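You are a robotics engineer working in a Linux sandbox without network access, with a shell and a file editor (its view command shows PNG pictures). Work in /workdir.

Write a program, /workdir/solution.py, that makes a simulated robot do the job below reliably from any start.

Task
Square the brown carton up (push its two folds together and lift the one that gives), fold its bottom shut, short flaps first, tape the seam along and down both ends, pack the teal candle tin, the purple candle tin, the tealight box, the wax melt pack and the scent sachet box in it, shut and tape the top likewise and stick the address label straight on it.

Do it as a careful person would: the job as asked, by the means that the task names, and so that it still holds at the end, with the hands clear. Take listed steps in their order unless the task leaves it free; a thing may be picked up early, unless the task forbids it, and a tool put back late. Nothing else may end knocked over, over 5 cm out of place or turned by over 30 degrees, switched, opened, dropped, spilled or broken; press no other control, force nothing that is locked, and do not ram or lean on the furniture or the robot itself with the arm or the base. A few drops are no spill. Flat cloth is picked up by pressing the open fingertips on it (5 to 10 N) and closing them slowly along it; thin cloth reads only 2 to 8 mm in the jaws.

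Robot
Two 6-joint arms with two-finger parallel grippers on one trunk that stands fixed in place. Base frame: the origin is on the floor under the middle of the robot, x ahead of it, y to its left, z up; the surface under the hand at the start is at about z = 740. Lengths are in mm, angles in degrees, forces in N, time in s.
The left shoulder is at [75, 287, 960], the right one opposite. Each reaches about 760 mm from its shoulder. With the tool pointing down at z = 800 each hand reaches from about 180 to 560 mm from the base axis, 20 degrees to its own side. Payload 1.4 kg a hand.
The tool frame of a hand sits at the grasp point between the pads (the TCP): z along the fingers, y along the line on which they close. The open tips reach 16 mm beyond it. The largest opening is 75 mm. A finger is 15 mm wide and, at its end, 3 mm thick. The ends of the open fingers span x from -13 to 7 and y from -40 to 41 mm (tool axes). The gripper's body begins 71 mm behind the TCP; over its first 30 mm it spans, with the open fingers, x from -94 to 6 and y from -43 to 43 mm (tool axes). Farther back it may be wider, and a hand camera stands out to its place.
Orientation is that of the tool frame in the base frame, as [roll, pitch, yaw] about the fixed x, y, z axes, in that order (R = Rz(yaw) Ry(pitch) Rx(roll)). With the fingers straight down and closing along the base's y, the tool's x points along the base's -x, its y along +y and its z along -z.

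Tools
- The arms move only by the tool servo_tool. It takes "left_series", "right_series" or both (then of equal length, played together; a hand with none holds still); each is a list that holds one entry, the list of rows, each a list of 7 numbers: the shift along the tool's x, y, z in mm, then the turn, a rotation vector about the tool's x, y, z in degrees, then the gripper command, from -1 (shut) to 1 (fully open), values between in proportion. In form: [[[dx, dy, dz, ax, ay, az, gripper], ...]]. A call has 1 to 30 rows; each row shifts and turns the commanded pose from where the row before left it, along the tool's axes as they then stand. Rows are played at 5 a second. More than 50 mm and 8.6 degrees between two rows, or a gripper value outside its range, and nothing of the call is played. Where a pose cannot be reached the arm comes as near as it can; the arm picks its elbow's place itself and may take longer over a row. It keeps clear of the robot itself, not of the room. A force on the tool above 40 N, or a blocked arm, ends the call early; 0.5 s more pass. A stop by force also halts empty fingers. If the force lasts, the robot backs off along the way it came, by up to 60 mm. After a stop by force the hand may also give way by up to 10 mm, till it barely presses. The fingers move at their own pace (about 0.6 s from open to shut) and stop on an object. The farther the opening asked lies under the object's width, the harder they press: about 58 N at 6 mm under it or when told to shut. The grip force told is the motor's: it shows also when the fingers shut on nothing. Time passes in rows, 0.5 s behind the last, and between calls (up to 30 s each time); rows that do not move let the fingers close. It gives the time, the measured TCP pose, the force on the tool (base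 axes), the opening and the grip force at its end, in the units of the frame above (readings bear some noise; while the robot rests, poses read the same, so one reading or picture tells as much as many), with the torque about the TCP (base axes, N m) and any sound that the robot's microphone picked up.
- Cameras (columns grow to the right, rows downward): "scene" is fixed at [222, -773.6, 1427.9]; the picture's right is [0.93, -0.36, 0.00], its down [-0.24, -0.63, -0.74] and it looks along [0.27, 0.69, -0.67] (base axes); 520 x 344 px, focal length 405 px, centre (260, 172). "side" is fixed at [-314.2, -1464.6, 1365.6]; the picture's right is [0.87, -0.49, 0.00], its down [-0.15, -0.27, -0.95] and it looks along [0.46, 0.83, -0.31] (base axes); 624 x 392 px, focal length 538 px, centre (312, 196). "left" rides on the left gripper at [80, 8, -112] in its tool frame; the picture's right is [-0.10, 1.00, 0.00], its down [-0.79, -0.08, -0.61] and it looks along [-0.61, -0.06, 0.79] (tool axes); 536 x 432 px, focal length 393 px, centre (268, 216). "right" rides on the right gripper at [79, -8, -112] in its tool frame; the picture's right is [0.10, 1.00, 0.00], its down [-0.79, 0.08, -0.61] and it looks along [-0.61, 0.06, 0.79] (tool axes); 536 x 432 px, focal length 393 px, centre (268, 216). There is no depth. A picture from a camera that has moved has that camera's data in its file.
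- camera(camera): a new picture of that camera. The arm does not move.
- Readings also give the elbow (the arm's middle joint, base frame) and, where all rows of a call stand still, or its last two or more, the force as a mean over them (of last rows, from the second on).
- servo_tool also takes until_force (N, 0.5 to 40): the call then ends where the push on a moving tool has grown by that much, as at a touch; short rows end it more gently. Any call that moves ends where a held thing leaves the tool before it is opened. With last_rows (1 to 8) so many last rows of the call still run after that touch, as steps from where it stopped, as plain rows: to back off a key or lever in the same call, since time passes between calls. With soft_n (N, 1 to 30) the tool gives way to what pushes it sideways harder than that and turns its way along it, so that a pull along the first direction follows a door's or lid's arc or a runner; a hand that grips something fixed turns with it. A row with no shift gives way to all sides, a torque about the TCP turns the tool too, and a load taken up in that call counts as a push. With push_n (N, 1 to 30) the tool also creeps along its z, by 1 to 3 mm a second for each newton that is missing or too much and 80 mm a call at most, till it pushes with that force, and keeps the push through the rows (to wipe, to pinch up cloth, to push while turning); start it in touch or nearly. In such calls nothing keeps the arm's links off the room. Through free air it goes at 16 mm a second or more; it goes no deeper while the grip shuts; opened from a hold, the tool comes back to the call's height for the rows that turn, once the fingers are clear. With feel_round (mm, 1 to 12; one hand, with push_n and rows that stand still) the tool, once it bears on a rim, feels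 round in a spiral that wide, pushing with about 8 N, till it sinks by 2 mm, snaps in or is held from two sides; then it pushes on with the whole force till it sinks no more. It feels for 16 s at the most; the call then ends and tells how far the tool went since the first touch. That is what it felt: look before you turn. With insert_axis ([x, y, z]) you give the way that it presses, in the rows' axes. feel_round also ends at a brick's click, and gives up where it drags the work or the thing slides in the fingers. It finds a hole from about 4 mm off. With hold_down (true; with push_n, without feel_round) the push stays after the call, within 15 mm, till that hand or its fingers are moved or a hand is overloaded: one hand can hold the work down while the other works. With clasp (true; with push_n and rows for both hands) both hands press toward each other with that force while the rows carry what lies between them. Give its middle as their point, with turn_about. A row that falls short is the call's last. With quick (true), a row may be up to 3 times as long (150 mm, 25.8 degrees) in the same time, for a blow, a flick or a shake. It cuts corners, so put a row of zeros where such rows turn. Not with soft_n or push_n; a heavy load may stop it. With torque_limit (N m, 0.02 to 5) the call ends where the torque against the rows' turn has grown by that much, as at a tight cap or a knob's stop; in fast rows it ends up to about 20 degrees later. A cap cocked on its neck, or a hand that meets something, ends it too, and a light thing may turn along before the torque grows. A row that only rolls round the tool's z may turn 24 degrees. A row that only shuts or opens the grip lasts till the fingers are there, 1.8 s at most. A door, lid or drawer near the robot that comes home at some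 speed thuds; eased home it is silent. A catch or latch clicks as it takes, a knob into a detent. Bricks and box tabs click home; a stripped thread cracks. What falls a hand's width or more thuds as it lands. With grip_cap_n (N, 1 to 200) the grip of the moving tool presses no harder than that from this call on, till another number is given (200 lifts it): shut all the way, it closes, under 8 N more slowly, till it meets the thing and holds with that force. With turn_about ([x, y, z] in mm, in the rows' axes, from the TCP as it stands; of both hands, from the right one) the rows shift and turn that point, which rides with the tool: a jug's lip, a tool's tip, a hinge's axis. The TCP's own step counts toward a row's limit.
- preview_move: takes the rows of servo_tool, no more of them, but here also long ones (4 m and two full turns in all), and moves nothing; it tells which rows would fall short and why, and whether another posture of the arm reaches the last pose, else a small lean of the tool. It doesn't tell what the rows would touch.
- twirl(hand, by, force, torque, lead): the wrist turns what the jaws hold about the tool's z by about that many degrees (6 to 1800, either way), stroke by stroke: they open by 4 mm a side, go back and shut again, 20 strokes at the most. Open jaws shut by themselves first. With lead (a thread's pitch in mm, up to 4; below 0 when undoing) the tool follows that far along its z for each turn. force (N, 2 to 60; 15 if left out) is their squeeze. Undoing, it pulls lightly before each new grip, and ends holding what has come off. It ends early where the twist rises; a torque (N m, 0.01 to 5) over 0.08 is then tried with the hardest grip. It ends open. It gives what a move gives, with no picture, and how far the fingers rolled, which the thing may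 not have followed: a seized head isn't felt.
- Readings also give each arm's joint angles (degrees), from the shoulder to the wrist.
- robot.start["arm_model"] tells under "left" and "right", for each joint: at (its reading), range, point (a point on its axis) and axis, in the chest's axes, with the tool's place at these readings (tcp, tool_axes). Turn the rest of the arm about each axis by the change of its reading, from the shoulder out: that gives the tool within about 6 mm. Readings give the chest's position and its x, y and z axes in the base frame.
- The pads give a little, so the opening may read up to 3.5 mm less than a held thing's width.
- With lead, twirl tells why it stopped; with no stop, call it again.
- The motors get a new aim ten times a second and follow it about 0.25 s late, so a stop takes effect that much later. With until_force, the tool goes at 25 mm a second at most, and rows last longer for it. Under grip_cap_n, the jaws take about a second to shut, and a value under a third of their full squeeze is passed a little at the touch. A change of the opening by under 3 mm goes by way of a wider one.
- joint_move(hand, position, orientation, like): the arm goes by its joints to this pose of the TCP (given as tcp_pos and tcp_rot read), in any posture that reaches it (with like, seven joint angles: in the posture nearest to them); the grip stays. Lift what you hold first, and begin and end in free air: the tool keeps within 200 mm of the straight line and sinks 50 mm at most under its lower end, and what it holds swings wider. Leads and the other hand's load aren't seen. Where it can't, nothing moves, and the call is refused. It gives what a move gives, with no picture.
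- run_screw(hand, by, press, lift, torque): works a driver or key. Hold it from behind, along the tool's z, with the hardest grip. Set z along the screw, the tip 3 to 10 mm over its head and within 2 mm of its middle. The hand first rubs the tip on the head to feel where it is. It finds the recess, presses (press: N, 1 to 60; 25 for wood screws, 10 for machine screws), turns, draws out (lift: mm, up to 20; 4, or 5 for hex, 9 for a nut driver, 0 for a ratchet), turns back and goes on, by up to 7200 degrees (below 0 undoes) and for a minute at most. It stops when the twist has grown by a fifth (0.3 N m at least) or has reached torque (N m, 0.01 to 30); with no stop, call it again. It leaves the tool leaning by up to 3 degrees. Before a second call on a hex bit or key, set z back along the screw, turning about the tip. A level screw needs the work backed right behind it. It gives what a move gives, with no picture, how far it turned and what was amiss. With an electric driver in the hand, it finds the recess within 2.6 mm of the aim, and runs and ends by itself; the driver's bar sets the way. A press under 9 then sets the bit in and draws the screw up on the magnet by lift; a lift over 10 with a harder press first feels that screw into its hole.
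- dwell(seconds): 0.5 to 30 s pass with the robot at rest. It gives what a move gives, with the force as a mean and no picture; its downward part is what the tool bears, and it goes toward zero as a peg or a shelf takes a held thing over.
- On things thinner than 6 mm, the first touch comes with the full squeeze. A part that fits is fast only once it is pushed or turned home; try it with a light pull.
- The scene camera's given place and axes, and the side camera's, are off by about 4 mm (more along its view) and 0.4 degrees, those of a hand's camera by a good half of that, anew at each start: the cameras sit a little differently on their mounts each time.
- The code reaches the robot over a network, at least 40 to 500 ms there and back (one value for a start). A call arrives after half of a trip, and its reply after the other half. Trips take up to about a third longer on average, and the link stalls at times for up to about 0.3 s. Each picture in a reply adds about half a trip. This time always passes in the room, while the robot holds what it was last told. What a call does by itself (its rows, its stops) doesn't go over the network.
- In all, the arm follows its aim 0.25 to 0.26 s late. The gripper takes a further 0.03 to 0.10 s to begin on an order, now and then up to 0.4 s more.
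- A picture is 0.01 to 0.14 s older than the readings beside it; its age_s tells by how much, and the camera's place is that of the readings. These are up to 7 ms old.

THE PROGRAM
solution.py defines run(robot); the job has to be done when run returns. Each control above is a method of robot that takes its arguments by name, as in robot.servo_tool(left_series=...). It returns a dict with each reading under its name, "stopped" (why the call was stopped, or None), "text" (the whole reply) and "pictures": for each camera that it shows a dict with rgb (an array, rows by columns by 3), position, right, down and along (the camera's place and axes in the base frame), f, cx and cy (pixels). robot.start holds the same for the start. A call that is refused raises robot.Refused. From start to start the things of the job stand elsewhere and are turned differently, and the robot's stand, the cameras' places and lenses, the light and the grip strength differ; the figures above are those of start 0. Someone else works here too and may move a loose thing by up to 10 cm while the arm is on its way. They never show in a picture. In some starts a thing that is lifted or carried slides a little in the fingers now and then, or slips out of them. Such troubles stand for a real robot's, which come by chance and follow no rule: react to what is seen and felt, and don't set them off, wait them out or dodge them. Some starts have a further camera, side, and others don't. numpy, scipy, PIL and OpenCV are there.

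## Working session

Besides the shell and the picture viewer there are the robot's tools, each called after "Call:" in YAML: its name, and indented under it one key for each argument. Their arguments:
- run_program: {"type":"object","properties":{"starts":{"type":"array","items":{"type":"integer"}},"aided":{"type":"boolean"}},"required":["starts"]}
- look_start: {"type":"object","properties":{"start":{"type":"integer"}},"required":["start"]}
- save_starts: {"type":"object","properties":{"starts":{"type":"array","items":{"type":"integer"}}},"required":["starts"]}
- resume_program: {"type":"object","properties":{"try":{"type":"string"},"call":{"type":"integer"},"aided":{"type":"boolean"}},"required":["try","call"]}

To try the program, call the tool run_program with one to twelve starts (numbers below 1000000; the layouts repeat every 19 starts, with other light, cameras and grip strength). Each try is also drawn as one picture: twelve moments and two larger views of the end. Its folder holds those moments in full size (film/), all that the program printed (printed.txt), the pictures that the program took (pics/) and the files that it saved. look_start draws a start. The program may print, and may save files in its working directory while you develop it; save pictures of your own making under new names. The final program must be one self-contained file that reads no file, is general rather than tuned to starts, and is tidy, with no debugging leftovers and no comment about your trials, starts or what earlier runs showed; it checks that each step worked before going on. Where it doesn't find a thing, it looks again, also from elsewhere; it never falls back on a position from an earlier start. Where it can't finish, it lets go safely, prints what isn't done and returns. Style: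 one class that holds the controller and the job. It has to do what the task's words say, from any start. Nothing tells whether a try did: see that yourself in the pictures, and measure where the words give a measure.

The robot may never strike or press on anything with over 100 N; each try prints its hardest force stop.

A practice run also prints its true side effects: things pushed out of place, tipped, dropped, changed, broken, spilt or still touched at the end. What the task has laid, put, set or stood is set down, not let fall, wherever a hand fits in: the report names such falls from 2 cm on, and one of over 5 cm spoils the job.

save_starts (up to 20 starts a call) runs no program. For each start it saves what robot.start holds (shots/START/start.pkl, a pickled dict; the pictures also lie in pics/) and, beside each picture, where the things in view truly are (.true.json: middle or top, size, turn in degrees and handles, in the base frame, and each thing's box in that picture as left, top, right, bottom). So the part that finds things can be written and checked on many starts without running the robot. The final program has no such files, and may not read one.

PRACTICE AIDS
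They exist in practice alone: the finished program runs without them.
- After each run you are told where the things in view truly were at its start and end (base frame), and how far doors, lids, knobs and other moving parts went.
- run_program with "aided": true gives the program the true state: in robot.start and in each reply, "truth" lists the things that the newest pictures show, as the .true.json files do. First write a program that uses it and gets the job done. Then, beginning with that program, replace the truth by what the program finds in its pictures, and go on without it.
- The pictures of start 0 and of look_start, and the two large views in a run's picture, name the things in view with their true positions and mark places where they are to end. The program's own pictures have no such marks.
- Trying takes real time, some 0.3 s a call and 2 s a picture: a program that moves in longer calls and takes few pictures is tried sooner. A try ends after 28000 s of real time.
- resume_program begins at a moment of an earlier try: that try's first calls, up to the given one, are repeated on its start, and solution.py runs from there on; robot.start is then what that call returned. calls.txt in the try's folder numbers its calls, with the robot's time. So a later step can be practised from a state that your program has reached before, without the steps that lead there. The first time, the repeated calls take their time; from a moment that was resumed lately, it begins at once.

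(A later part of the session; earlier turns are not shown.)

Call:
run_program:
  starts: [1000,1001,1002,1003,1004,1005,1006,1007,1008,1009,1010,1011]
  aided: false

```text
start 1000: the program ran to its end; ended at 1148 s after 669 calls; force stops 0; side effects: none; picture: runs/116_start1000/film.png
truly, at the start (base frame, mm): brown carton middle [433.0, -73.0, 742.0], turned -102.0 degrees; candle tin middle [444.0, 102.0, 759.0], turned 40.0 degrees; brown carton inside top [390.0, -63.0, 818.0], turned -102.0 degrees; candle tin middle [323.0, 332.0, 759.0], turned -118.0 degrees; tealight box middle [436.0, 209.0, 758.0], turned 96.0 degrees; wax melt pack middle [335.0, 241.0, 752.0], turned 2.0 degrees; scent sachet box middle [550.0, 281.0, 751.0], turned -16.0 degrees; address label middle [592.0, 104.0, 815.0], turned -90.0 degrees; brown carton front bottom flap middle [346.0, -54.0, 742.0], turned to 0.0 degrees (shut 90.0, open 0.0); brown carton left bottom flap middle [356.0, -25.0, 748.0], turned to 0.0 degrees (shut 90.0, open 0.0); brown carton back bottom flap middle [315.0, -200.0, 751.0], turned to 0.0 degrees (shut 90.0, open 0.0); brown carton left wall middle [439.0, -43.0, 748.0], turned to 2.0 degrees (shut 90.0, open 0.0); brown carton back wall middle [401.0, -219.0, 751.0], turned to 178.0 degrees (shut 90.0, open 0.0); brown carton left top flap middle [523.0, -61.0, 748.0], turned to 0.0 degrees (shut 90.0, open 0.0); brown carton front top flap middle [520.0, -92.0, 742.0], turned to 0.0 degrees (shut 90.0, open 0.0); label feeder middle [625.0, 104.0, 777.0], turned -90.0 degrees
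truly, at the end (base frame, mm): brown carton middle [465.0, -120.0, 792.0], turned -57.0 degrees; candle tin middle [412.0, -111.0, 766.0], turned 37.0 degrees; brown carton inside top [401.0, -162.0, 748.0], turned -57.0 degrees; candle tin middle [443.0, -156.0, 765.0], turned 146.0 degrees; tealight box middle [383.0, -175.0, 765.0], turned 122.0 degrees; wax melt pack middle [568.0, 118.0, 828.0], turned -58.0 degrees; scent sachet box middle [478.0, 319.0, 751.0], turned -18.0 degrees; address label middle [592.0, 104.0, 815.0], turned -90.0 degrees
truly, parts that move: brown carton front bottom flap turns from 90 (shut) to 0 (open) degrees: 0 at the start, 0 to 90.6 on the way, 90.3 at the end; brown carton left bottom flap turns from 90 (shut) to 0 (open) degrees: 0 at the start, 0 to 166 on the way, 90 at the end; brown carton back bottom flap turns from 90 (shut) to 0 (open) degrees: 0 at the start, -13.4 to 90.4 on the way, 90.1 at the end; brown carton left wall turns from 90 (shut) to 0 (open) degrees: 2 at the start, 2 to 135 on the way, 87.9 at the end; brown carton back wall turns from 90 (shut) to 0 (open) degrees: 178 at the start, 45 to 178 on the way, 92.1 at the end; brown carton left top flap turns from 90 (shut) to 0 (open) degrees: 0 at the start, 0 to 0.8 on the way, 0.6 at the end; brown carton front top flap turns from 90 (shut) to 0 (open) degrees: 0 at the start, -14.1 to 3.5 on the way, -1.5 at the end; brown carton back top flap turns from 90 (shut) to 0 (open) degrees: 0 at the start, -0.3 to 4.3 on the way, 0.4 at the end
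Gave up: there is no room for the hands at the wax melt pack. Not done: pack the wax melt pack; pack the scent sachet box; fold the top's short flaps and near flap; fold the top's far flap; tape the top; lay the label on; press it down straight; put the tape gun back

start 1001: the program ran to its end; ended at 1717 s after 955 calls; force stops 0; side effects: none; picture: runs/116_start1001/film.png
truly, at the start (base frame, mm): brown carton middle [440.0, -184.0, 742.0], turned -108.0 degrees; candle tin middle [467.0, 68.0, 759.0], turned 179.0 degrees; brown carton inside top [397.0, -170.0, 818.0], turned -108.0 degrees; candle tin middle [310.0, 189.0, 759.0], turned 133.0 degrees; tealight box middle [327.0, -3.0, 758.0], turned 46.0 degrees; wax melt pack middle [429.0, 202.0, 752.0], turned -166.0 degrees; scent sachet box middle [589.0, 201.0, 751.0], turned 57.0 degrees; address label middle [611.0, 42.0, 815.0], turned -98.0 degrees; brown carton left bottom flap middle [368.0, -129.0, 748.0], turned to 0.0 degrees (shut 90.0, open 0.0); brown carton front bottom flap middle [355.0, -157.0, 742.0], turned to 0.0 degrees (shut 90.0, open 0.0); brown carton left wall middle [449.0, -155.0, 748.0], turned to 2.0 degrees (shut 90.0, open 0.0); brown carton back bottom flap middle [310.0, -300.0, 751.0], turned to 0.0 degrees (shut 90.0, open 0.0); brown carton back wall middle [394.0, -327.0, 751.0], turned to 178.0 degrees (shut 90.0, open 0.0); brown carton right bottom flap middle [304.0, -330.0, 744.0], turned to -0.0 degrees (shut 90.0, open 0.0); brown carton left top flap middle [530.0, -181.0, 748.0], turned to 0.0 degrees (shut 90.0, open 0.0); brown carton right wall middle [385.0, -356.0, 744.0], turned to 2.0 degrees (shut 90.0, open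 0.0)
truly, at the end (base frame, mm): brown carton middle [519.0, -162.0, 792.0], turned -61.0 degrees; candle tin middle [466.0, -151.0, 766.0], turned -58.0 degrees; brown carton inside top [452.0, -199.0, 748.0], turned -61.0 degrees; candle tin middle [498.0, -195.0, 765.0], turned -46.0 degrees; tealight box middle [434.0, -209.0, 765.0], turned 122.0 degrees; wax melt pack middle [420.0, -190.0, 795.0], turned -60.0 degrees; scent sachet box middle [476.0, -170.0, 796.0], turned 117.0 degrees; address label middle [403.0, -184.0, 845.0], turned -152.0 degrees
truly, parts that move: brown carton left bottom flap turns from 90 (shut) to 0 (open) degrees: 0 at the start, 0 to 160.5 on the way, 89.7 at the end; brown carton front bottom flap turns from 90 (shut) to 0 (open) degrees: 0 at the start, 0 to 90.5 on the way, 90 at the end; brown carton left wall turns from 90 (shut) to 0 (open) degrees: 2 at the start, 2 to 135 on the way, 89.2 at the end; brown carton back bottom flap turns from 90 (shut) to 0 (open) degrees: 0 at the start, -11.6 to 90.4 on the way, 90 at the end; brown carton back wall turns from 90 (shut) to 0 (open) degrees: 178 at the start, 45 to 178 on the way, 90.8 at the end; brown carton right bottom flap turns from 90 (shut) to 0 (open) degrees: -0 at the start, -0 to 151.3 on the way, 89.7 at the end; brown carton left top flap turns from 90 (shut) to 0 (open) degrees: 0 at the start, 0 to 98.2 on the way, 89.9 at the end; brown carton right wall turns from 90 (shut) to 0 (open) degrees: 2 at the start, 2 to 135 on the way, 89.2 at the end
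The job is done.

start 1002: the program ran to its end; ended at 1732 s after 917 calls; force stops 0; side effects: none; picture: runs/116_start1002/film.png
truly, at the start (base frame, mm): brown carton middle [405.0, -320.0, 742.0], turned -59.0 degrees; candle tin middle [467.0, -18.0, 759.0], turned 65.0 degrees; brown carton inside top [367.0, -343.0, 818.0], turned -59.0 degrees; candle tin middle [298.0, -95.0, 759.0], turned 75.0 degrees; tealight box middle [369.0, 125.0, 758.0], turned 148.0 degrees; wax melt pack middle [336.0, 30.0, 752.0], turned 4.0 degrees; scent sachet box middle [562.0, -213.0, 751.0], turned -70.0 degrees; address label middle [566.0, -66.0, 815.0], turned -80.0 degrees; brown carton left bottom flap middle [317.0, -338.0, 748.0], turned to 0.0 degrees (shut 90.0, open 0.0); brown carton front bottom flap middle [329.0, -365.0, 742.0], turned to 0.0 degrees (shut 90.0, open 0.0); brown carton left wall middle [389.0, -294.0, 748.0], turned to 2.0 degrees (shut 90.0, open 0.0); brown carton left top flap middle [462.0, -250.0, 748.0], turned to 0.0 degrees (shut 90.0, open 0.0); brown carton back bottom flap middle [406.0, -494.0, 751.0], turned to 0.0 degrees (shut 90.0, open 0.0); brown carton front top flap middle [481.0, -274.0, 742.0], turned to 0.0 degrees (shut 90.0, open 0.0); brown carton back wall middle [482.0, -448.0, 751.0], turned to 178.0 degrees (shut 90.0, open 0.0); brown carton right bottom flap middle [425.0, -518.0, 744.0], turned to -0.0 degrees (shut 90.0, open 0.0)
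truly, at the end (base frame, mm): brown carton middle [508.0, -202.0, 792.0], turned -65.0 degrees; candle tin middle [471.0, -189.0, 766.0], turned -165.0 degrees; brown carton inside top [439.0, -234.0, 748.0], turned -65.0 degrees; candle tin middle [492.0, -239.0, 766.0], turned 143.0 degrees; tealight box middle [415.0, -240.0, 765.0], turned 111.0 degrees; wax melt pack middle [406.0, -215.0, 795.0], turned -71.0 degrees; scent sachet box middle [466.0, -198.0, 795.0], turned -67.0 degrees; address label middle [398.0, -216.0, 845.0], turned -151.0 degrees; brown carton back wall middle [370.0, -269.0, 792.0], turned to 91.2 degrees (shut 90.0, open 0.0)
truly, parts that move: brown carton left bottom flap turns from 90 (shut) to 0 (open) degrees: 0 at the start, 0 to 159.2 on the way, 89.7 at the end; brown carton front bottom flap turns from 90 (shut) to 0 (open) degrees: 0 at the start, 0 to 90.5 on the way, 90 at the end; brown carton left wall turns from 90 (shut) to 0 (open) degrees: 2 at the start, 2 to 135 on the way, 88.8 at the end; brown carton left top flap turns from 90 (shut) to 0 (open) degrees: 0 at the start, 0 to 111.6 on the way, 89.9 at the end; brown carton back bottom flap turns from 90 (shut) to 0 (open) degrees: 0 at the start, -13.5 to 90.6 on the way, 90 at the end; brown carton front top flap turns from 90 (shut) to 0 (open) degrees: 0 at the start, 0 to 90.3 on the way, 90.3 at the end; brown carton back wall turns from 90 (shut) to 0 (open) degrees: 178 at the start, 45 to 178 on the way, 91.2 at the end; brown carton right bottom flap turns from 90 (shut) to 0 (open) degrees: -0 at the start, -0 to 157.1 on the way, 89.7 at the end
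The job is done.

start 1003: the program ran to its end; ended at 1545 s after 819 calls; force stops 1, the hardest at 46 N; side effects: pk label is still touched; picture: runs/116_start1003/film.png
truly, at the start (base frame, mm): brown carton middle [350.0, -175.0, 742.0], turned -61.0 degrees; candle tin middle [445.0, 243.0, 759.0], turned 143.0 degrees; brown carton inside top [311.0, -197.0, 818.0], turned -61.0 degrees; candle tin middle [330.0, 120.0, 759.0], turned 65.0 degrees; tealight box middle [304.0, 9.0, 758.0], turned 46.0 degrees; wax melt pack middle [543.0, 140.0, 752.0], turned 146.0 degrees; scent sachet box middle [240.0, 149.0, 751.0], turned 168.0 degrees; address label middle [548.0, -41.0, 815.0], turned -88.0 degrees; brown carton left wall middle [336.0, -149.0, 748.0], turned to 2.0 degrees (shut 90.0, open 0.0); brown carton left bottom flap middle [262.0, -190.0, 748.0], turned to 0.0 degrees (shut 90.0, open 0.0); brown carton front bottom flap middle [273.0, -219.0, 742.0], turned to 0.0 degrees (shut 90.0, open 0.0); brown carton back wall middle [423.0, -306.0, 751.0], turned to 178.0 degrees (shut 90.0, open 0.0); brown carton back bottom flap middle [346.0, -349.0, 751.0], turned to 0.0 degrees (shut 90.0, open 0.0); brown carton left top flap middle [410.0, -108.0, 748.0], turned to 0.0 degrees (shut 90.0, open 0.0); brown carton front top flap middle [428.0, -132.0, 742.0], turned to 0.0 degrees (shut 90.0, open 0.0); brown carton right wall middle [438.0, -333.0, 744.0], turned to 2.0 degrees (shut 90.0, open 0.0)
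truly, at the end (base frame, mm): brown carton middle [487.0, -186.0, 792.0], turned -62.0 degrees; candle tin middle [439.0, -172.0, 766.0], turned -110.0 degrees; brown carton inside top [419.0, -221.0, 748.0], turned -62.0 degrees; candle tin middle [466.0, -220.0, 765.0], turned 35.0 degrees; tealight box middle [400.0, -232.0, 765.0], turned 119.0 degrees; wax melt pack middle [388.0, -208.0, 795.0], turned -65.0 degrees; scent sachet box middle [445.0, -188.0, 796.0], turned -60.0 degrees; address label middle [57.0, 566.0, 915.0], turned 176.0 degrees; brown carton back wall middle [352.0, -260.0, 792.0], turned to 91.3 degrees (shut 90.0, open 0.0); red tape gun middle [460.0, -655.0, 769.0], turned 2.0 degrees
truly, parts that move: brown carton left wall turns from 90 (shut) to 0 (open) degrees: 2 at the start, 2 to 135 on the way, 88.7 at the end; brown carton left bottom flap turns from 90 (shut) to 0 (open) degrees: 0 at the start, 0 to 155.1 on the way, 89.7 at the end; brown carton front bottom flap turns from 90 (shut) to 0 (open) degrees: 0 at the start, 0 to 90.4 on the way, 90 at the end; brown carton back wall turns from 90 (shut) to 0 (open) degrees: 178 at the start, 45 to 178 on the way, 91.3 at the end; brown carton back bottom flap turns from 90 (shut) to 0 (open) degrees: 0 at the start, -14.2 to 90.4 on the way, 90 at the end; brown carton left top flap turns from 90 (shut) to 0 (open) degrees: 0 at the start, -1 to 97.6 on the way, 89.7 at the end; brown carton front top flap turns from 90 (shut) to 0 (open) degrees: 0 at the start, -13.9 to 90.1 on the way, 90 at the end; brown carton right wall turns from 90 (shut) to 0 (open) degrees: 2 at the start, 2 to 135 on the way, 88.7 at the end
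Gave up: the label is not on the carton. Not done: press it down straight; put the tape gun back

start 1004: the program ran to its end; ended at 929 s after 462 calls; force stops 0; side effects: pk carton front top is still touched; picture: runs/116_start1004/film.png
truly, at the start (base frame, mm): brown carton middle [491.0, -235.0, 742.0], turned -99.0 degrees; candle tin middle [580.0, -56.0, 759.0], turned -10.0 degrees; brown carton inside top [447.0, -228.0, 818.0], turned -99.0 degrees; candle tin middle [412.0, 159.0, 759.0], turned 167.0 degrees; tealight box middle [465.0, 17.0, 758.0], turned -87.0 degrees; wax melt pack middle [639.0, 165.0, 752.0], turned 175.0 degrees; scent sachet box middle [605.0, 58.0, 751.0], turned 131.0 degrees; address label middle [705.0, -1.0, 815.0], turned -113.0 degrees; brown carton front bottom flap middle [404.0, -221.0, 742.0], turned to 0.0 degrees (shut 90.0, open 0.0); brown carton left bottom flap middle [412.0, -192.0, 748.0], turned to 0.0 degrees (shut 90.0, open 0.0); brown carton back bottom flap middle [380.0, -369.0, 751.0], turned to 0.0 degrees (shut 90.0, open 0.0); brown carton left wall middle [496.0, -205.0, 748.0], turned to 2.0 degrees (shut 90.0, open 0.0); brown carton right bottom flap middle [379.0, -399.0, 744.0], turned to -0.0 degrees (shut 90.0, open 0.0); brown carton back wall middle [468.0, -383.0, 751.0], turned to 178.0 degrees (shut 90.0, open 0.0); brown carton right wall middle [463.0, -413.0, 744.0], turned to 2.0 degrees (shut 90.0, open 0.0); brown carton left top flap middle [580.0, -218.0, 748.0], turned to 0.0 degrees (shut 90.0, open 0.0)
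truly, at the end (base frame, mm): brown carton middle [314.0, -169.0, 892.0], turned -52.0 degrees; candle tin middle [556.0, 74.0, 759.0], turned 66.0 degrees; brown carton inside top [371.0, -140.0, 830.0], turned -52.0 degrees; candle tin middle [412.0, 159.0, 759.0], turned 167.0 degrees; tealight box middle [519.0, 168.0, 758.0], turned -20.0 degrees; wax melt pack middle [639.0, 165.0, 752.0], turned 175.0 degrees; scent sachet box middle [540.0, 255.0, 751.0], turned 156.0 degrees; address label middle [705.0, -1.0, 815.0], turned -113.0 degrees; brown carton front top flap middle [249.0, -225.0, 870.0], turned to 1.5 degrees (shut 90.0, open 0.0); brown carton right top flap middle [342.0, -307.0, 821.0], turned to 0.0 degrees (shut 90.0, open 0.0)
truly, parts that move: brown carton front bottom flap turns from 90 (shut) to 0 (open) degrees: 0 at the start, 0 to 90.6 on the way, 90 at the end; brown carton left bottom flap turns from 90 (shut) to 0 (open) degrees: 0 at the start, 0 to 165.7 on the way, 98.7 at the end; brown carton back bottom flap turns from 90 (shut) to 0 (open) degrees: 0 at the start, -13.1 to 90.5 on the way, 89.3 at the end; brown carton left wall turns from 90 (shut) to 0 (open) degrees: 2 at the start, 2 to 135 on the way, 88 at the end; brown carton right bottom flap turns from 90 (shut) to 0 (open) degrees: -0 at the start, -0 to 153.3 on the way, 92 at the end; brown carton back wall turns from 90 (shut) to 0 (open) degrees: 178 at the start, 45 to 178 on the way, 92 at the end; brown carton right wall turns from 90 (shut) to 0 (open) degrees: 2 at the start, 2 to 135 on the way, 88 at the end; brown carton left top flap turns from 90 (shut) to 0 (open) degrees: 0 at the start, 0 to 0 on the way, -0 at the end
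Gave up: the carton is not to be found. Not done: stand the carton upright; pack the teal candle tin; pack the purple candle tin; pack the tealight box; pack the wax melt pack; pack the scent sachet box; fold the top's short flaps and near flap; fold the top's far flap; tape the top; lay the label on; press it down straight; put the tape gun back

start 1005: the program ran to its end; ended at 914 s after 462 calls; force stops 0; side effects: none; picture: runs/116_start1005/film.png
truly, at the start (base frame, mm): brown carton middle [523.0, -275.0, 742.0], turned -90.0 degrees; candle tin middle [574.0, -93.0, 759.0], turned 18.0 degrees; brown carton inside top [478.0, -275.0, 818.0], turned -90.0 degrees; candle tin middle [519.0, 170.0, 759.0], turned 50.0 degrees; tealight box middle [378.0, 59.0, 758.0], turned 87.0 degrees; wax melt pack middle [459.0, -36.0, 752.0], turned -107.0 degrees; scent sachet box middle [629.0, 112.0, 751.0], turned 145.0 degrees; address label middle [666.0, -40.0, 815.0], turned -90.0 degrees; brown carton left bottom flap middle [438.0, -245.0, 748.0], turned to 0.0 degrees (shut 90.0, open 0.0); brown carton front bottom flap middle [434.0, -275.0, 742.0], turned to 0.0 degrees (shut 90.0, open 0.0); brown carton back bottom flap middle [434.0, -425.0, 751.0], turned to 0.0 degrees (shut 90.0, open 0.0); brown carton left wall middle [523.0, -245.0, 748.0], turned to 2.0 degrees (shut 90.0, open 0.0); brown carton right bottom flap middle [438.0, -455.0, 744.0], turned to -0.0 degrees (shut 90.0, open 0.0); brown carton back wall middle [523.0, -425.0, 751.0], turned to 178.0 degrees (shut 90.0, open 0.0); brown carton right wall middle [523.0, -455.0, 744.0], turned to 2.0 degrees (shut 90.0, open 0.0); brown carton left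 top flap middle [608.0, -245.0, 748.0], turned to 0.0 degrees (shut 90.0, open 0.0)
truly, at the end (base frame, mm): brown carton middle [469.0, 167.0, 932.0], turned -29.0 degrees; candle tin middle [548.0, 77.0, 759.0], turned 56.0 degrees; brown carton inside top [494.0, 207.0, 857.0], turned -29.0 degrees; candle tin middle [519.0, 170.0, 759.0], turned 51.0 degrees; tealight box middle [459.0, 262.0, 758.0], turned 174.0 degrees; wax melt pack middle [413.0, 174.0, 752.0], turned 163.0 degrees; scent sachet box middle [629.0, 112.0, 751.0], turned 145.0 degrees; address label middle [666.0, -40.0, 815.0], turned -90.0 degrees
truly, parts that move: brown carton left bottom flap turns from 90 (shut) to 0 (open) degrees: 0 at the start, 0 to 162.1 on the way, 97.2 at the end; brown carton front bottom flap turns from 90 (shut) to 0 (open) degrees: 0 at the start, 0 to 57.7 on the way, 20.9 at the end; brown carton back bottom flap turns from 90 (shut) to 0 (open) degrees: 0 at the start, -13 to 87 on the way, 39.4 at the end; brown carton left wall turns from 90 (shut) to 0 (open) degrees: 2 at the start, 2 to 135 on the way, 87.4 at the end; brown carton right bottom flap turns from 90 (shut) to 0 (open) degrees: -0 at the start, -0 to 151.8 on the way, 91.4 at the end; brown carton back wall turns from 90 (shut) to 0 (open) degrees: 178 at the start, 45 to 178 on the way, 92.6 at the end; brown carton right wall turns from 90 (shut) to 0 (open) degrees: 2 at the start, 2 to 135 on the way, 87.4 at the end; brown carton left top flap turns from 90 (shut) to 0 (open) degrees: 0 at the start, 0 to 0 on the way, 0 at the end
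Gave up: the carton is not to be found. Not done: tape the bottom; stand the carton upright; pack the teal candle tin; pack the purple candle tin; pack the tealight box; pack the wax melt pack; pack the scent sachet box; fold the top's short flaps and near flap; fold the top's far flap; tape the top; lay the label on; press it down straight; put the tape gun back

start 1006: the program ran to its end; ended at 2058 s after 940 calls; force stops 0; side effects: none; picture: runs/116_start1006/film.png
truly, at the start (base frame, mm): brown carton middle [392.0, -186.0, 742.0], turned -78.0 degrees; candle tin middle [363.0, 43.0, 759.0], turned -120.0 degrees; brown carton inside top [348.0, -195.0, 818.0], turned -78.0 degrees; candle tin middle [592.0, -39.0, 759.0], turned -5.0 degrees; tealight box middle [266.0, 140.0, 758.0], turned 94.0 degrees; wax melt pack middle [308.0, 250.0, 752.0], turned 126.0 degrees; scent sachet box middle [411.0, 284.0, 751.0], turned 141.0 degrees; address label middle [475.0, 99.0, 815.0], turned -108.0 degrees; brown carton left bottom flap middle [303.0, -174.0, 748.0], turned to 0.0 degrees (shut 90.0, open 0.0); brown carton left wall middle [386.0, -156.0, 748.0], turned to 2.0 degrees (shut 90.0, open 0.0); brown carton front bottom flap middle [305.0, -205.0, 742.0], turned to 0.0 degrees (shut 90.0, open 0.0); brown carton left top flap middle [469.0, -138.0, 748.0], turned to 0.0 degrees (shut 90.0, open 0.0); brown carton front top flap middle [479.0, -167.0, 742.0], turned to 0.0 degrees (shut 90.0, open 0.0); brown carton back bottom flap middle [337.0, -351.0, 751.0], turned to 0.0 degrees (shut 90.0, open 0.0); brown carton back wall middle [424.0, -332.0, 751.0], turned to 178.0 degrees (shut 90.0, open 0.0);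 brown carton right bottom flap middle [347.0, -380.0, 744.0], turned to -0.0 degrees (shut 90.0, open 0.0)
truly, at the end (base frame, mm): brown carton middle [512.0, -162.0, 792.0], turned -64.0 degrees; candle tin middle [467.0, -145.0, 766.0], turned -3.0 degrees; brown carton inside top [443.0, -196.0, 748.0], turned -64.0 degrees; candle tin middle [494.0, -193.0, 765.0], turned 144.0 degrees; tealight box middle [415.0, -209.0, 765.0], turned 118.0 degrees; wax melt pack middle [410.0, -185.0, 795.0], turned -62.0 degrees; scent sachet box middle [470.0, -167.0, 796.0], turned -62.0 degrees; address label middle [461.0, -144.0, 845.0], turned -150.0 degrees; red tape gun middle [452.0, -586.0, 769.0], turned 27.0 degrees
truly, parts that move: brown carton left bottom flap turns from 90 (shut) to 0 (open) degrees: 0 at the start, 0 to 152.4 on the way, 89.7 at the end; brown carton left wall turns from 90 (shut) to 0 (open) degrees: 2 at the start, 2 to 135 on the way, 88.6 at the end; brown carton front bottom flap turns from 90 (shut) to 0 (open) degrees: 0 at the start, 0 to 90.4 on the way, 90 at the end; brown carton left top flap turns from 90 (shut) to 0 (open) degrees: 0 at the start, 0 to 107.2 on the way, 90 at the end; brown carton front top flap turns from 90 (shut) to 0 (open) degrees: 0 at the start, -15 to 90.3 on the way, 90.3 at the end; brown carton back bottom flap turns from 90 (shut) to 0 (open) degrees: 0 at the start, -14.8 to 90.6 on the way, 90 at the end; brown carton back wall turns from 90 (shut) to 0 (open) degrees: 178 at the start, 45 to 178 on the way, 91.4 at the end; brown carton right bottom flap turns from 90 (shut) to 0 (open) degrees: -0 at the start, -0 to 166.2 on the way, 89.7 at the end
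The job is done.

start 1007: the program ran to its end; ended at 1723 s after 975 calls; force stops 0; side effects: none; picture: runs/116_start1007/film.png
truly, at the start (base frame, mm): brown carton middle [471.0, -198.0, 742.0], turned -90.0 degrees; candle tin middle [322.0, 179.0, 759.0], turned 124.0 degrees; brown carton inside top [427.0, -198.0, 818.0], turned -90.0 degrees; candle tin middle [620.0, -54.0, 759.0], turned -35.0 degrees; tealight box middle [451.0, 22.0, 758.0], turned 11.0 degrees; wax melt pack middle [431.0, 267.0, 752.0], turned -58.0 degrees; scent sachet box middle [311.0, -8.0, 751.0], turned -95.0 degrees; address label middle [563.0, 68.0, 815.0], turned -92.0 degrees; brown carton left bottom flap middle [386.0, -168.0, 748.0], turned to 0.0 degrees (shut 90.0, open 0.0); brown carton front bottom flap middle [382.0, -198.0, 742.0], turned to 0.0 degrees (shut 90.0, open 0.0); brown carton left wall middle [471.0, -168.0, 748.0], turned to 2.0 degrees (shut 90.0, open 0.0); brown carton back bottom flap middle [383.0, -348.0, 751.0], turned to 0.0 degrees (shut 90.0, open 0.0); brown carton back wall middle [472.0, -348.0, 751.0], turned to 178.0 degrees (shut 90.0, open 0.0); brown carton right bottom flap middle [387.0, -378.0, 744.0], turned to -0.0 degrees (shut 90.0, open 0.0); brown carton left top flap middle [556.0, -167.0, 748.0], turned to 0.0 degrees (shut 90.0, open 0.0); brown carton front top flap middle [560.0, -197.0, 742.0], turned to 0.0 degrees (shut 90.0, open 0.0)
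truly, at the end (base frame, mm): brown carton middle [504.0, -164.0, 792.0], turned -64.0 degrees; candle tin middle [455.0, -150.0, 766.0], turned -136.0 degrees; brown carton inside top [434.0, -197.0, 748.0], turned -64.0 degrees; tealight box middle [409.0, -202.0, 765.0], turned 114.0 degrees; wax melt pack middle [399.0, -185.0, 795.0], turned 113.0 degrees; scent sachet box middle [460.0, -172.0, 796.0], turned 117.0 degrees; address label middle [388.0, -170.0, 845.0], turned -153.0 degrees
truly, parts that move: brown carton left bottom flap turns from 90 (shut) to 0 (open) degrees: 0 at the start, 0 to 160 on the way, 89.7 at the end; brown carton front bottom flap turns from 90 (shut) to 0 (open) degrees: 0 at the start, 0 to 90.5 on the way, 90 at the end; brown carton left wall turns from 90 (shut) to 0 (open) degrees: 2 at the start, 2 to 135 on the way, 88.6 at the end; brown carton back bottom flap turns from 90 (shut) to 0 (open) degrees: 0 at the start, -13.6 to 90.6 on the way, 90 at the end; brown carton back wall turns from 90 (shut) to 0 (open) degrees: 178 at the start, 45 to 178 on the way, 91.4 at the end; brown carton right bottom flap turns from 90 (shut) to 0 (open) degrees: -0 at the start, -0 to 162.7 on the way, 89.7 at the end; brown carton left top flap turns from 90 (shut) to 0 (open) degrees: 0 at the start, 0 to 107.9 on the way, 90 at the end; brown carton front top flap turns from 90 (shut) to 0 (open) degrees: 0 at the start, -14.3 to 90.3 on the way, 90.3 at the end
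The job is done.

start 1008: the program ran to its end; ended at 1919 s after 1018 calls; force stops 11, the hardest at 53 N; side effects: none; picture: runs/116_start1008/film.png
truly, at the start (base frame, mm): candle tin middle [433.0, 64.0, 759.0], turned -116.0 degrees; brown carton inside top [336.0, -184.0, 818.0], turned -69.0 degrees; candle tin middle [584.0, 137.0, 759.0], turned -112.0 degrees; tealight box middle [344.0, 69.0, 758.0], turned -67.0 degrees; wax melt pack middle [256.0, 223.0, 752.0], turned -105.0 degrees; scent sachet box middle [466.0, 188.0, 751.0], turned -145.0 degrees; address label middle [553.0, -13.0, 815.0], turned -120.0 degrees; brown carton left bottom flap middle [287.0, -170.0, 748.0], turned to 0.0 degrees (shut 90.0, open 0.0); brown carton left wall middle [367.0, -140.0, 748.0], turned to 2.0 degrees (shut 90.0, open 0.0); brown carton front bottom flap middle [294.0, -199.0, 742.0], turned to 0.0 degrees (shut 90.0, open 0.0); brown carton left top flap middle [446.0, -110.0, 748.0], turned to 0.0 degrees (shut 90.0, open 0.0); brown carton front top flap middle [461.0, -136.0, 742.0], turned to 0.0 degrees (shut 90.0, open 0.0); brown carton back bottom flap middle [347.0, -339.0, 751.0], turned to 0.0 degrees (shut 90.0, open 0.0); brown carton back wall middle [431.0, -308.0, 751.0], turned to 178.0 degrees (shut 90.0, open 0.0); brown carton right bottom flap middle [362.0, -366.0, 744.0], turned to -0.0 degrees (shut 90.0, open 0.0); brown carton right wall middle [441.0, -336.0, 744.0], turned to 2.0 degrees (shut 90.0, open 0.0)
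truly, at the end (base frame, mm): brown carton middle [468.0, -99.0, 792.0], turned -44.0 degrees; candle tin middle [419.0, -100.0, 766.0], turned 26.0 degrees; brown carton inside top [415.0, -154.0, 748.0], turned -44.0 degrees; candle tin middle [461.0, -134.0, 765.0], turned -132.0 degrees; tealight box middle [392.0, -168.0, 765.0], turned -40.0 degrees; wax melt pack middle [391.0, -167.0, 795.0], turned 138.0 degrees; scent sachet box middle [423.0, -119.0, 796.0], turned -44.0 degrees; address label middle [553.0, -13.0, 815.0], turned -120.0 degrees
truly, parts that move: brown carton left bottom flap turns from 90 (shut) to 0 (open) degrees: 0 at the start, 0 to 159.4 on the way, 89.7 at the end; brown carton left wall turns from 90 (shut) to 0 (open) degrees: 2 at the start, 2 to 135 on the way, 90.9 at the end; brown carton front bottom flap turns from 90 (shut) to 0 (open) degrees: 0 at the start, -5.4 to 90.5 on the way, 90 at the end; brown carton left top flap turns from 90 (shut) to 0 (open) degrees: 0 at the start, 0 to 90.1 on the way, 50.4 at the end; brown carton front top flap turns from 90 (shut) to 0 (open) degrees: 0 at the start, -15.8 to 1.8 on the way, -1.1 at the end; brown carton back bottom flap turns from 90 (shut) to 0 (open) degrees: 0 at the start, -14.8 to 90.4 on the way, 90 at the end; brown carton back wall turns from 90 (shut) to 0 (open) degrees: 178 at the start, 45 to 178 on the way, 89.1 at the end; brown carton right bottom flap turns from 90 (shut) to 0 (open) degrees: -0 at the start, -0.8 to 152.4 on the way, 89.7 at the end
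Gave up: a long flap could not be folded. Not done: fold the top's short flaps and near flap; fold the top's far flap; tape the top; lay the label on; press it down straight; put the tape gun back

start 1009: the program ran to its end; ended at 2379 s after 1196 calls; force stops 2, the hardest at 59 N; side effects: candle tin was let fall 2 cm into its place; picture: runs/116_start1009/film.png
truly, at the start (base frame, mm): candle tin middle [361.0, 0.0, 759.0], turned -98.0 degrees; brown carton inside top [278.0, -225.0, 818.0], turned -90.0 degrees; candle tin middle [392.0, 83.0, 759.0], turned 67.0 degrees; tealight box middle [497.0, -110.0, 758.0], turned -101.0 degrees; wax melt pack middle [379.0, 208.0, 752.0], turned -154.0 degrees; scent sachet box middle [230.0, 93.0, 751.0], turned 160.0 degrees; address label middle [466.0, 10.0, 815.0], turned -90.0 degrees; brown carton left wall middle [323.0, -195.0, 748.0], turned to 2.0 degrees (shut 90.0, open 0.0); brown carton front bottom flap middle [234.0, -225.0, 742.0], turned to 0.0 degrees (shut 90.0, open 0.0); brown carton left bottom flap middle [238.0, -195.0, 748.0], turned to 0.0 degrees (shut 90.0, open 0.0); brown carton back wall middle [323.0, -375.0, 751.0], turned to 178.0 degrees (shut 90.0, open 0.0); brown carton back bottom flap middle [234.0, -375.0, 751.0], turned to 0.0 degrees (shut 90.0, open 0.0); brown carton left top flap middle [408.0, -195.0, 748.0], turned to 0.0 degrees (shut 90.0, open 0.0); brown carton right wall middle [323.0, -405.0, 744.0], turned to 2.0 degrees (shut 90.0, open 0.0); brown carton front top flap middle [412.0, -225.0, 742.0], turned to 0.0 degrees (shut 90.0, open 0.0); brown carton right bottom flap middle [238.0, -405.0, 744.0], turned to -0.0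 degrees (shut 90.0, open 0.0)
truly, at the end (base frame, mm): brown carton middle [496.0, -194.0, 792.0], turned -59.0 degrees; candle tin middle [458.0, -193.0, 765.0], turned -49.0 degrees; brown carton inside top [430.0, -234.0, 748.0], turned -59.0 degrees; candle tin middle [488.0, -238.0, 766.0], turned 26.0 degrees; tealight box middle [390.0, -249.0, 765.0], turned -50.0 degrees; wax melt pack middle [383.0, -216.0, 795.0], turned -63.0 degrees; scent sachet box middle [446.0, -200.0, 795.0], turned 122.0 degrees; address label middle [437.0, -181.0, 845.0], turned -149.0 degrees; red tape gun middle [372.0, -629.0, 769.0], turned 10.0 degrees; brown carton back wall middle [364.0, -273.0, 792.0], turned to 90.1 degrees (shut 90.0, open 0.0); brown carton back top flap middle [397.0, -254.0, 843.0], turned to 89.9 degrees (shut 90.0, open 0.0)
truly, parts that move: brown carton left wall turns from 90 (shut) to 0 (open) degrees: 2 at the start, 2 to 135 on the way, 89.9 at the end; brown carton front bottom flap turns from 90 (shut) to 0 (open) degrees: 0 at the start, -3.2 to 90.4 on the way, 90 at the end; brown carton left bottom flap turns from 90 (shut) to 0 (open) degrees: 0 at the start, 0 to 152.5 on the way, 89.7 at the end; brown carton back wall turns from 90 (shut) to 0 (open) degrees: 178 at the start, 45 to 178 on the way, 90.1 at the end; brown carton back bottom flap turns from 90 (shut) to 0 (open) degrees: 0 at the start, -12.4 to 90.4 on the way, 90 at the end; brown carton left top flap turns from 90 (shut) to 0 (open) degrees: 0 at the start, 0 to 111.7 on the way, 90 at the end; brown carton right wall turns from 90 (shut) to 0 (open) degrees: 2 at the start, 2 to 135 on the way, 89.9 at the end; brown carton front top flap turns from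 90 (shut) to 0 (open) degrees: 0 at the start, -13.6 to 90.3 on the way, 90.3 at the end
The job is done.

start 1010: the program ran to its end; ended at 1793 s after 708 calls; force stops 0; side effects: none; picture: runs/116_start1010/film.png
truly, at the start (base frame, mm): brown carton middle [335.0, -197.0, 742.0], turned -103.0 degrees; candle tin middle [203.0, 81.0, 759.0], turned -15.0 degrees; brown carton inside top [292.0, -186.0, 818.0], turned -103.0 degrees; candle tin middle [323.0, 153.0, 759.0], turned 108.0 degrees; tealight box middle [321.0, 30.0, 758.0], turned 119.0 degrees; wax melt pack middle [260.0, 268.0, 752.0], turned -99.0 degrees; scent sachet box middle [470.0, 159.0, 751.0], turned -96.0 degrees; address label middle [408.0, 43.0, 815.0], turned -88.0 degrees; brown carton left bottom flap middle [260.0, -148.0, 748.0], turned to 0.0 degrees (shut 90.0, open 0.0); brown carton left wall middle [342.0, -167.0, 748.0], turned to 2.0 degrees (shut 90.0, open 0.0); brown carton front bottom flap middle [249.0, -176.0, 742.0], turned to 0.0 degrees (shut 90.0, open 0.0); brown carton left top flap middle [425.0, -187.0, 748.0], turned to 0.0 degrees (shut 90.0, open 0.0); brown carton front top flap middle [422.0, -217.0, 742.0], turned to 0.0 degrees (shut 90.0, open 0.0); label feeder middle [441.0, 44.0, 777.0], turned -88.0 degrees; brown carton back wall middle [301.0, -342.0, 751.0], turned to 178.0 degrees (shut 90.0, open 0.0); brown carton back bottom flap middle [214.0, -322.0, 751.0], turned to 0.0 degrees (shut 90.0, open 0.0)
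truly, at the end (base frame, mm): brown carton middle [532.0, -188.0, 742.0], turned -91.0 degrees; candle tin middle [203.0, 81.0, 759.0], turned -15.0 degrees; brown carton inside top [487.0, -187.0, 818.0], turned -91.0 degrees; candle tin middle [323.0, 153.0, 759.0], turned 108.0 degrees; tealight box middle [317.0, 53.0, 758.0], turned 113.0 degrees; wax melt pack middle [260.0, 268.0, 752.0], turned -99.0 degrees; address label middle [407.0, 66.0, 815.0], turned -98.0 degrees; red tape gun middle [376.0, -599.0, 769.0], turned 14.0 degrees
truly, parts that move: brown carton left bottom flap turns from 90 (shut) to 0 (open) degrees: 0 at the start, -2.6 to 160.3 on the way, 93.7 at the end; brown carton left wall turns from 90 (shut) to 0 (open) degrees: 2 at the start, 2 to 135 on the way, 87.4 at the end; brown carton front bottom flap turns from 90 (shut) to 0 (open) degrees: 0 at the start, 0 to 90.5 on the way, 90 at the end; brown carton left top flap turns from 90 (shut) to 0 (open) degrees: 0 at the start, 0 to 1.3 on the way, 0.7 at the end; brown carton front top flap turns from 90 (shut) to 0 (open) degrees: 0 at the start, -13.1 to 2.6 on the way, 1.2 at the end; brown carton back wall turns from 90 (shut) to 0 (open) degrees: 178 at the start, 45 to 178 on the way, 92.6 at the end; brown carton back bottom flap turns from 90 (shut) to 0 (open) degrees: 0 at the start, -14.2 to 90.5 on the way, 89.8 at the end; brown carton right bottom flap turns from 90 (shut) to 0 (open) degrees: -0 at the start, -8.2 to 154.6 on the way, 90.5 at the end
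Gave up: the carton could not be stood on its bottom. Not done: stand the carton upright; pack the teal candle tin; pack the purple candle tin; pack the tealight box; pack the wax melt pack; pack the scent sachet box; fold the top's short flaps and near flap; fold the top's far flap; tape the top; lay the label on; press it down straight; put the tape gun back

start 1011: the program ran to its end; ended at 1653 s after 881 calls; force stops 0; side effects: none; picture: runs/116_start1011/film.png
truly, at the start (base frame, mm): brown carton middle [402.0, -135.0, 742.0], turned -83.0 degrees; candle tin middle [601.0, 313.0, 759.0], turned -75.0 degrees; brown carton inside top [358.0, -141.0, 818.0], turned -83.0 degrees; candle tin middle [682.0, -23.0, 759.0], turned -91.0 degrees; tealight box middle [471.0, 39.0, 758.0], turned -153.0 degrees; wax melt pack middle [498.0, 150.0, 752.0], turned 86.0 degrees; scent sachet box middle [598.0, 215.0, 751.0], turned 3.0 degrees; address label middle [616.0, 110.0, 815.0], turned -90.0 degrees; brown carton left bottom flap middle [314.0, -116.0, 748.0], turned to 0.0 degrees (shut 90.0, open 0.0); brown carton front bottom flap middle [314.0, -146.0, 742.0], turned to 0.0 degrees (shut 90.0, open 0.0); brown carton left wall middle [399.0, -105.0, 748.0], turned to 2.0 degrees (shut 90.0, open 0.0); brown carton back bottom flap middle [333.0, -295.0, 751.0], turned to 0.0 degrees (shut 90.0, open 0.0); brown carton left top flap middle [483.0, -94.0, 748.0], turned to 0.0 degrees (shut 90.0, open 0.0); brown carton back wall middle [421.0, -284.0, 751.0], turned to 178.0 degrees (shut 90.0, open 0.0); brown carton front top flap middle [490.0, -124.0, 742.0], turned to 0.0 degrees (shut 90.0, open 0.0); brown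 carton right bottom flap middle [341.0, -324.0, 744.0], turned to -0.0 degrees (shut 90.0, open 0.0)
truly, at the end (base frame, mm): candle tin middle [459.0, -145.0, 766.0], turned 38.0 degrees; brown carton inside top [435.0, -195.0, 748.0], turned -66.0 degrees; candle tin middle [486.0, -193.0, 765.0], turned -67.0 degrees; tealight box middle [413.0, -208.0, 765.0], turned 113.0 degrees; wax melt pack middle [402.0, -177.0, 795.0], turned -68.0 degrees; scent sachet box middle [456.0, -158.0, 796.0], turned 119.0 degrees; address label middle [388.0, -165.0, 845.0], turned -157.0 degrees
truly, parts that move: brown carton left bottom flap turns from 90 (shut) to 0 (open) degrees: 0 at the start, 0 to 163.8 on the way, 89.7 at the end; brown carton front bottom flap turns from 90 (shut) to 0 (open) degrees: 0 at the start, 0 to 90.6 on the way, 90 at the end; brown carton left wall turns from 90 (shut) to 0 (open) degrees: 2 at the start, 2 to 135 on the way, 88.5 at the end; brown carton back bottom flap turns from 90 (shut) to 0 (open) degrees: 0 at the start, -14.1 to 90.5 on the way, 90 at the end; brown carton left top flap turns from 90 (shut) to 0 (open) degrees: 0 at the start, 0 to 110.8 on the way, 89.9 at the end; brown carton back wall turns from 90 (shut) to 0 (open) degrees: 178 at the start, 45 to 178 on the way, 91.5 at the end; brown carton front top flap turns from 90 (shut) to 0 (open) degrees: 0 at the start, -14.4 to 90.3 on the way, 90.3 at the end; brown carton right bottom flap turns from 90 (shut) to 0 (open) degrees: -0 at the start, -0 to 155 on the way, 89.7 at the end
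The job is done.
```

```bash
cd /workdir; ls runs/116_start1004 runs/116_start1004/film; ls runs/116_start1004/pics | tail -30; sed -n 385,470p runs/116_start1004/calls.txt | cut -c1-110; grep -n "self.cam\|self.save" src/*.py
```

```text
runs/116_start1004:
calls.txt
film
film.png
pics
printed.txt
solution.py

runs/116_start1004/film:
00_0s.png
01_79s.png
02_139s.png
03_252s.png
04_419s.png
05_594s.png
06_684s.png
07_782s.png
08_831s.png
09_871s.png
10_888s.png
11_929s.png
463_scene.json
463_scene.png
465_right.json
465_right.png
467_scene.json
467_scene.png
469_left.json
469_left.png
471_scene.json
471_scene.png
473_left.json
473_left.png
475_scene.json
475_scene.png
477_left.json
477_left.png
479_scene.json
479_scene.png
481_right.json
481_right.png
483_scene.json
483_scene.png
485_right.json
485_right.png
487_scene.json
487_scene.png
489_right.json
489_right.png
502_right.json
502_right.png
385 774.5 s camera
386 778.0 s servo_tool
387 778.4 s camera
388 781.6 s servo_tool
389 782.0 s camera
390 786.7 s servo_tool
391 787.0 s camera
392 791.3 s servo_tool
393 791.6 s camera
394 796.9 s servo_tool
395 797.2 s camera
396 802.1 s servo_tool
397 802.4 s camera
398 806.4 s servo_tool
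399 806.8 s camera
400 810.5 s servo_tool
401 810.8 s camera
402 814.8 s servo_tool
403 815.1 s camera
404 818.9 s servo_tool
405 819.2 s camera
406 821.7 s servo_tool
407 822.1 s camera
408 824.1 s servo_tool
409 824.5 s camera
410 827.7 s servo_tool
411 828.1 s camera
412 830.9 s servo_tool
413 831.2 s camera
414 832.1 s camera
415 837.0 s servo_tool
416 837.3 s camera
417 842.0 s servo_tool
418 842.3 s camera
419 846.0 s servo_tool
420 846.4 s camera
421 849.6 s servo_tool
422 850.0 s camera
423 854.8 s servo_tool
424 855.2 s camera
425 859.9 s servo_tool
426 860.2 s camera
427 865.4 s servo_tool
428 865.8 s camera
429 870.6 s servo_tool
430 871.0 s camera
431 874.9 s servo_tool
432 875.4 s camera
433 879.1 s servo_tool
434 879.5 s camera
435 883.6 s servo_tool
436 884.0 s camera
437 887.4 s servo_tool
438 887.8 s camera
439 890.1 s servo_tool
440 890.4 s camera
441 892.6 s servo_tool
442 892.9 s camera
443 896.0 s servo_tool
444 896.4 s camera
445 899.2 s servo_tool
446 899.6 s camera
447 904.7 s servo_tool
448 905.1 s camera
449 906.3 s servo_tool
450 907.4 s servo_tool
451 908.8 s servo_tool
452 910.1 s servo_tool
453 912.3 s servo_tool
454 914.0 s servo_tool
455 917.1 s servo_tool
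456 918.1 s servo_tool
457 919.8 s servo_tool
458 920.9 s servo_tool
459 922.2 s servo_tool
460 923.9 s servo_tool
461 924.3 s camera
462 928.4 s servo_tool
src/h_job.py:148:            self.save(__import__('aid').STEPS[k])
```

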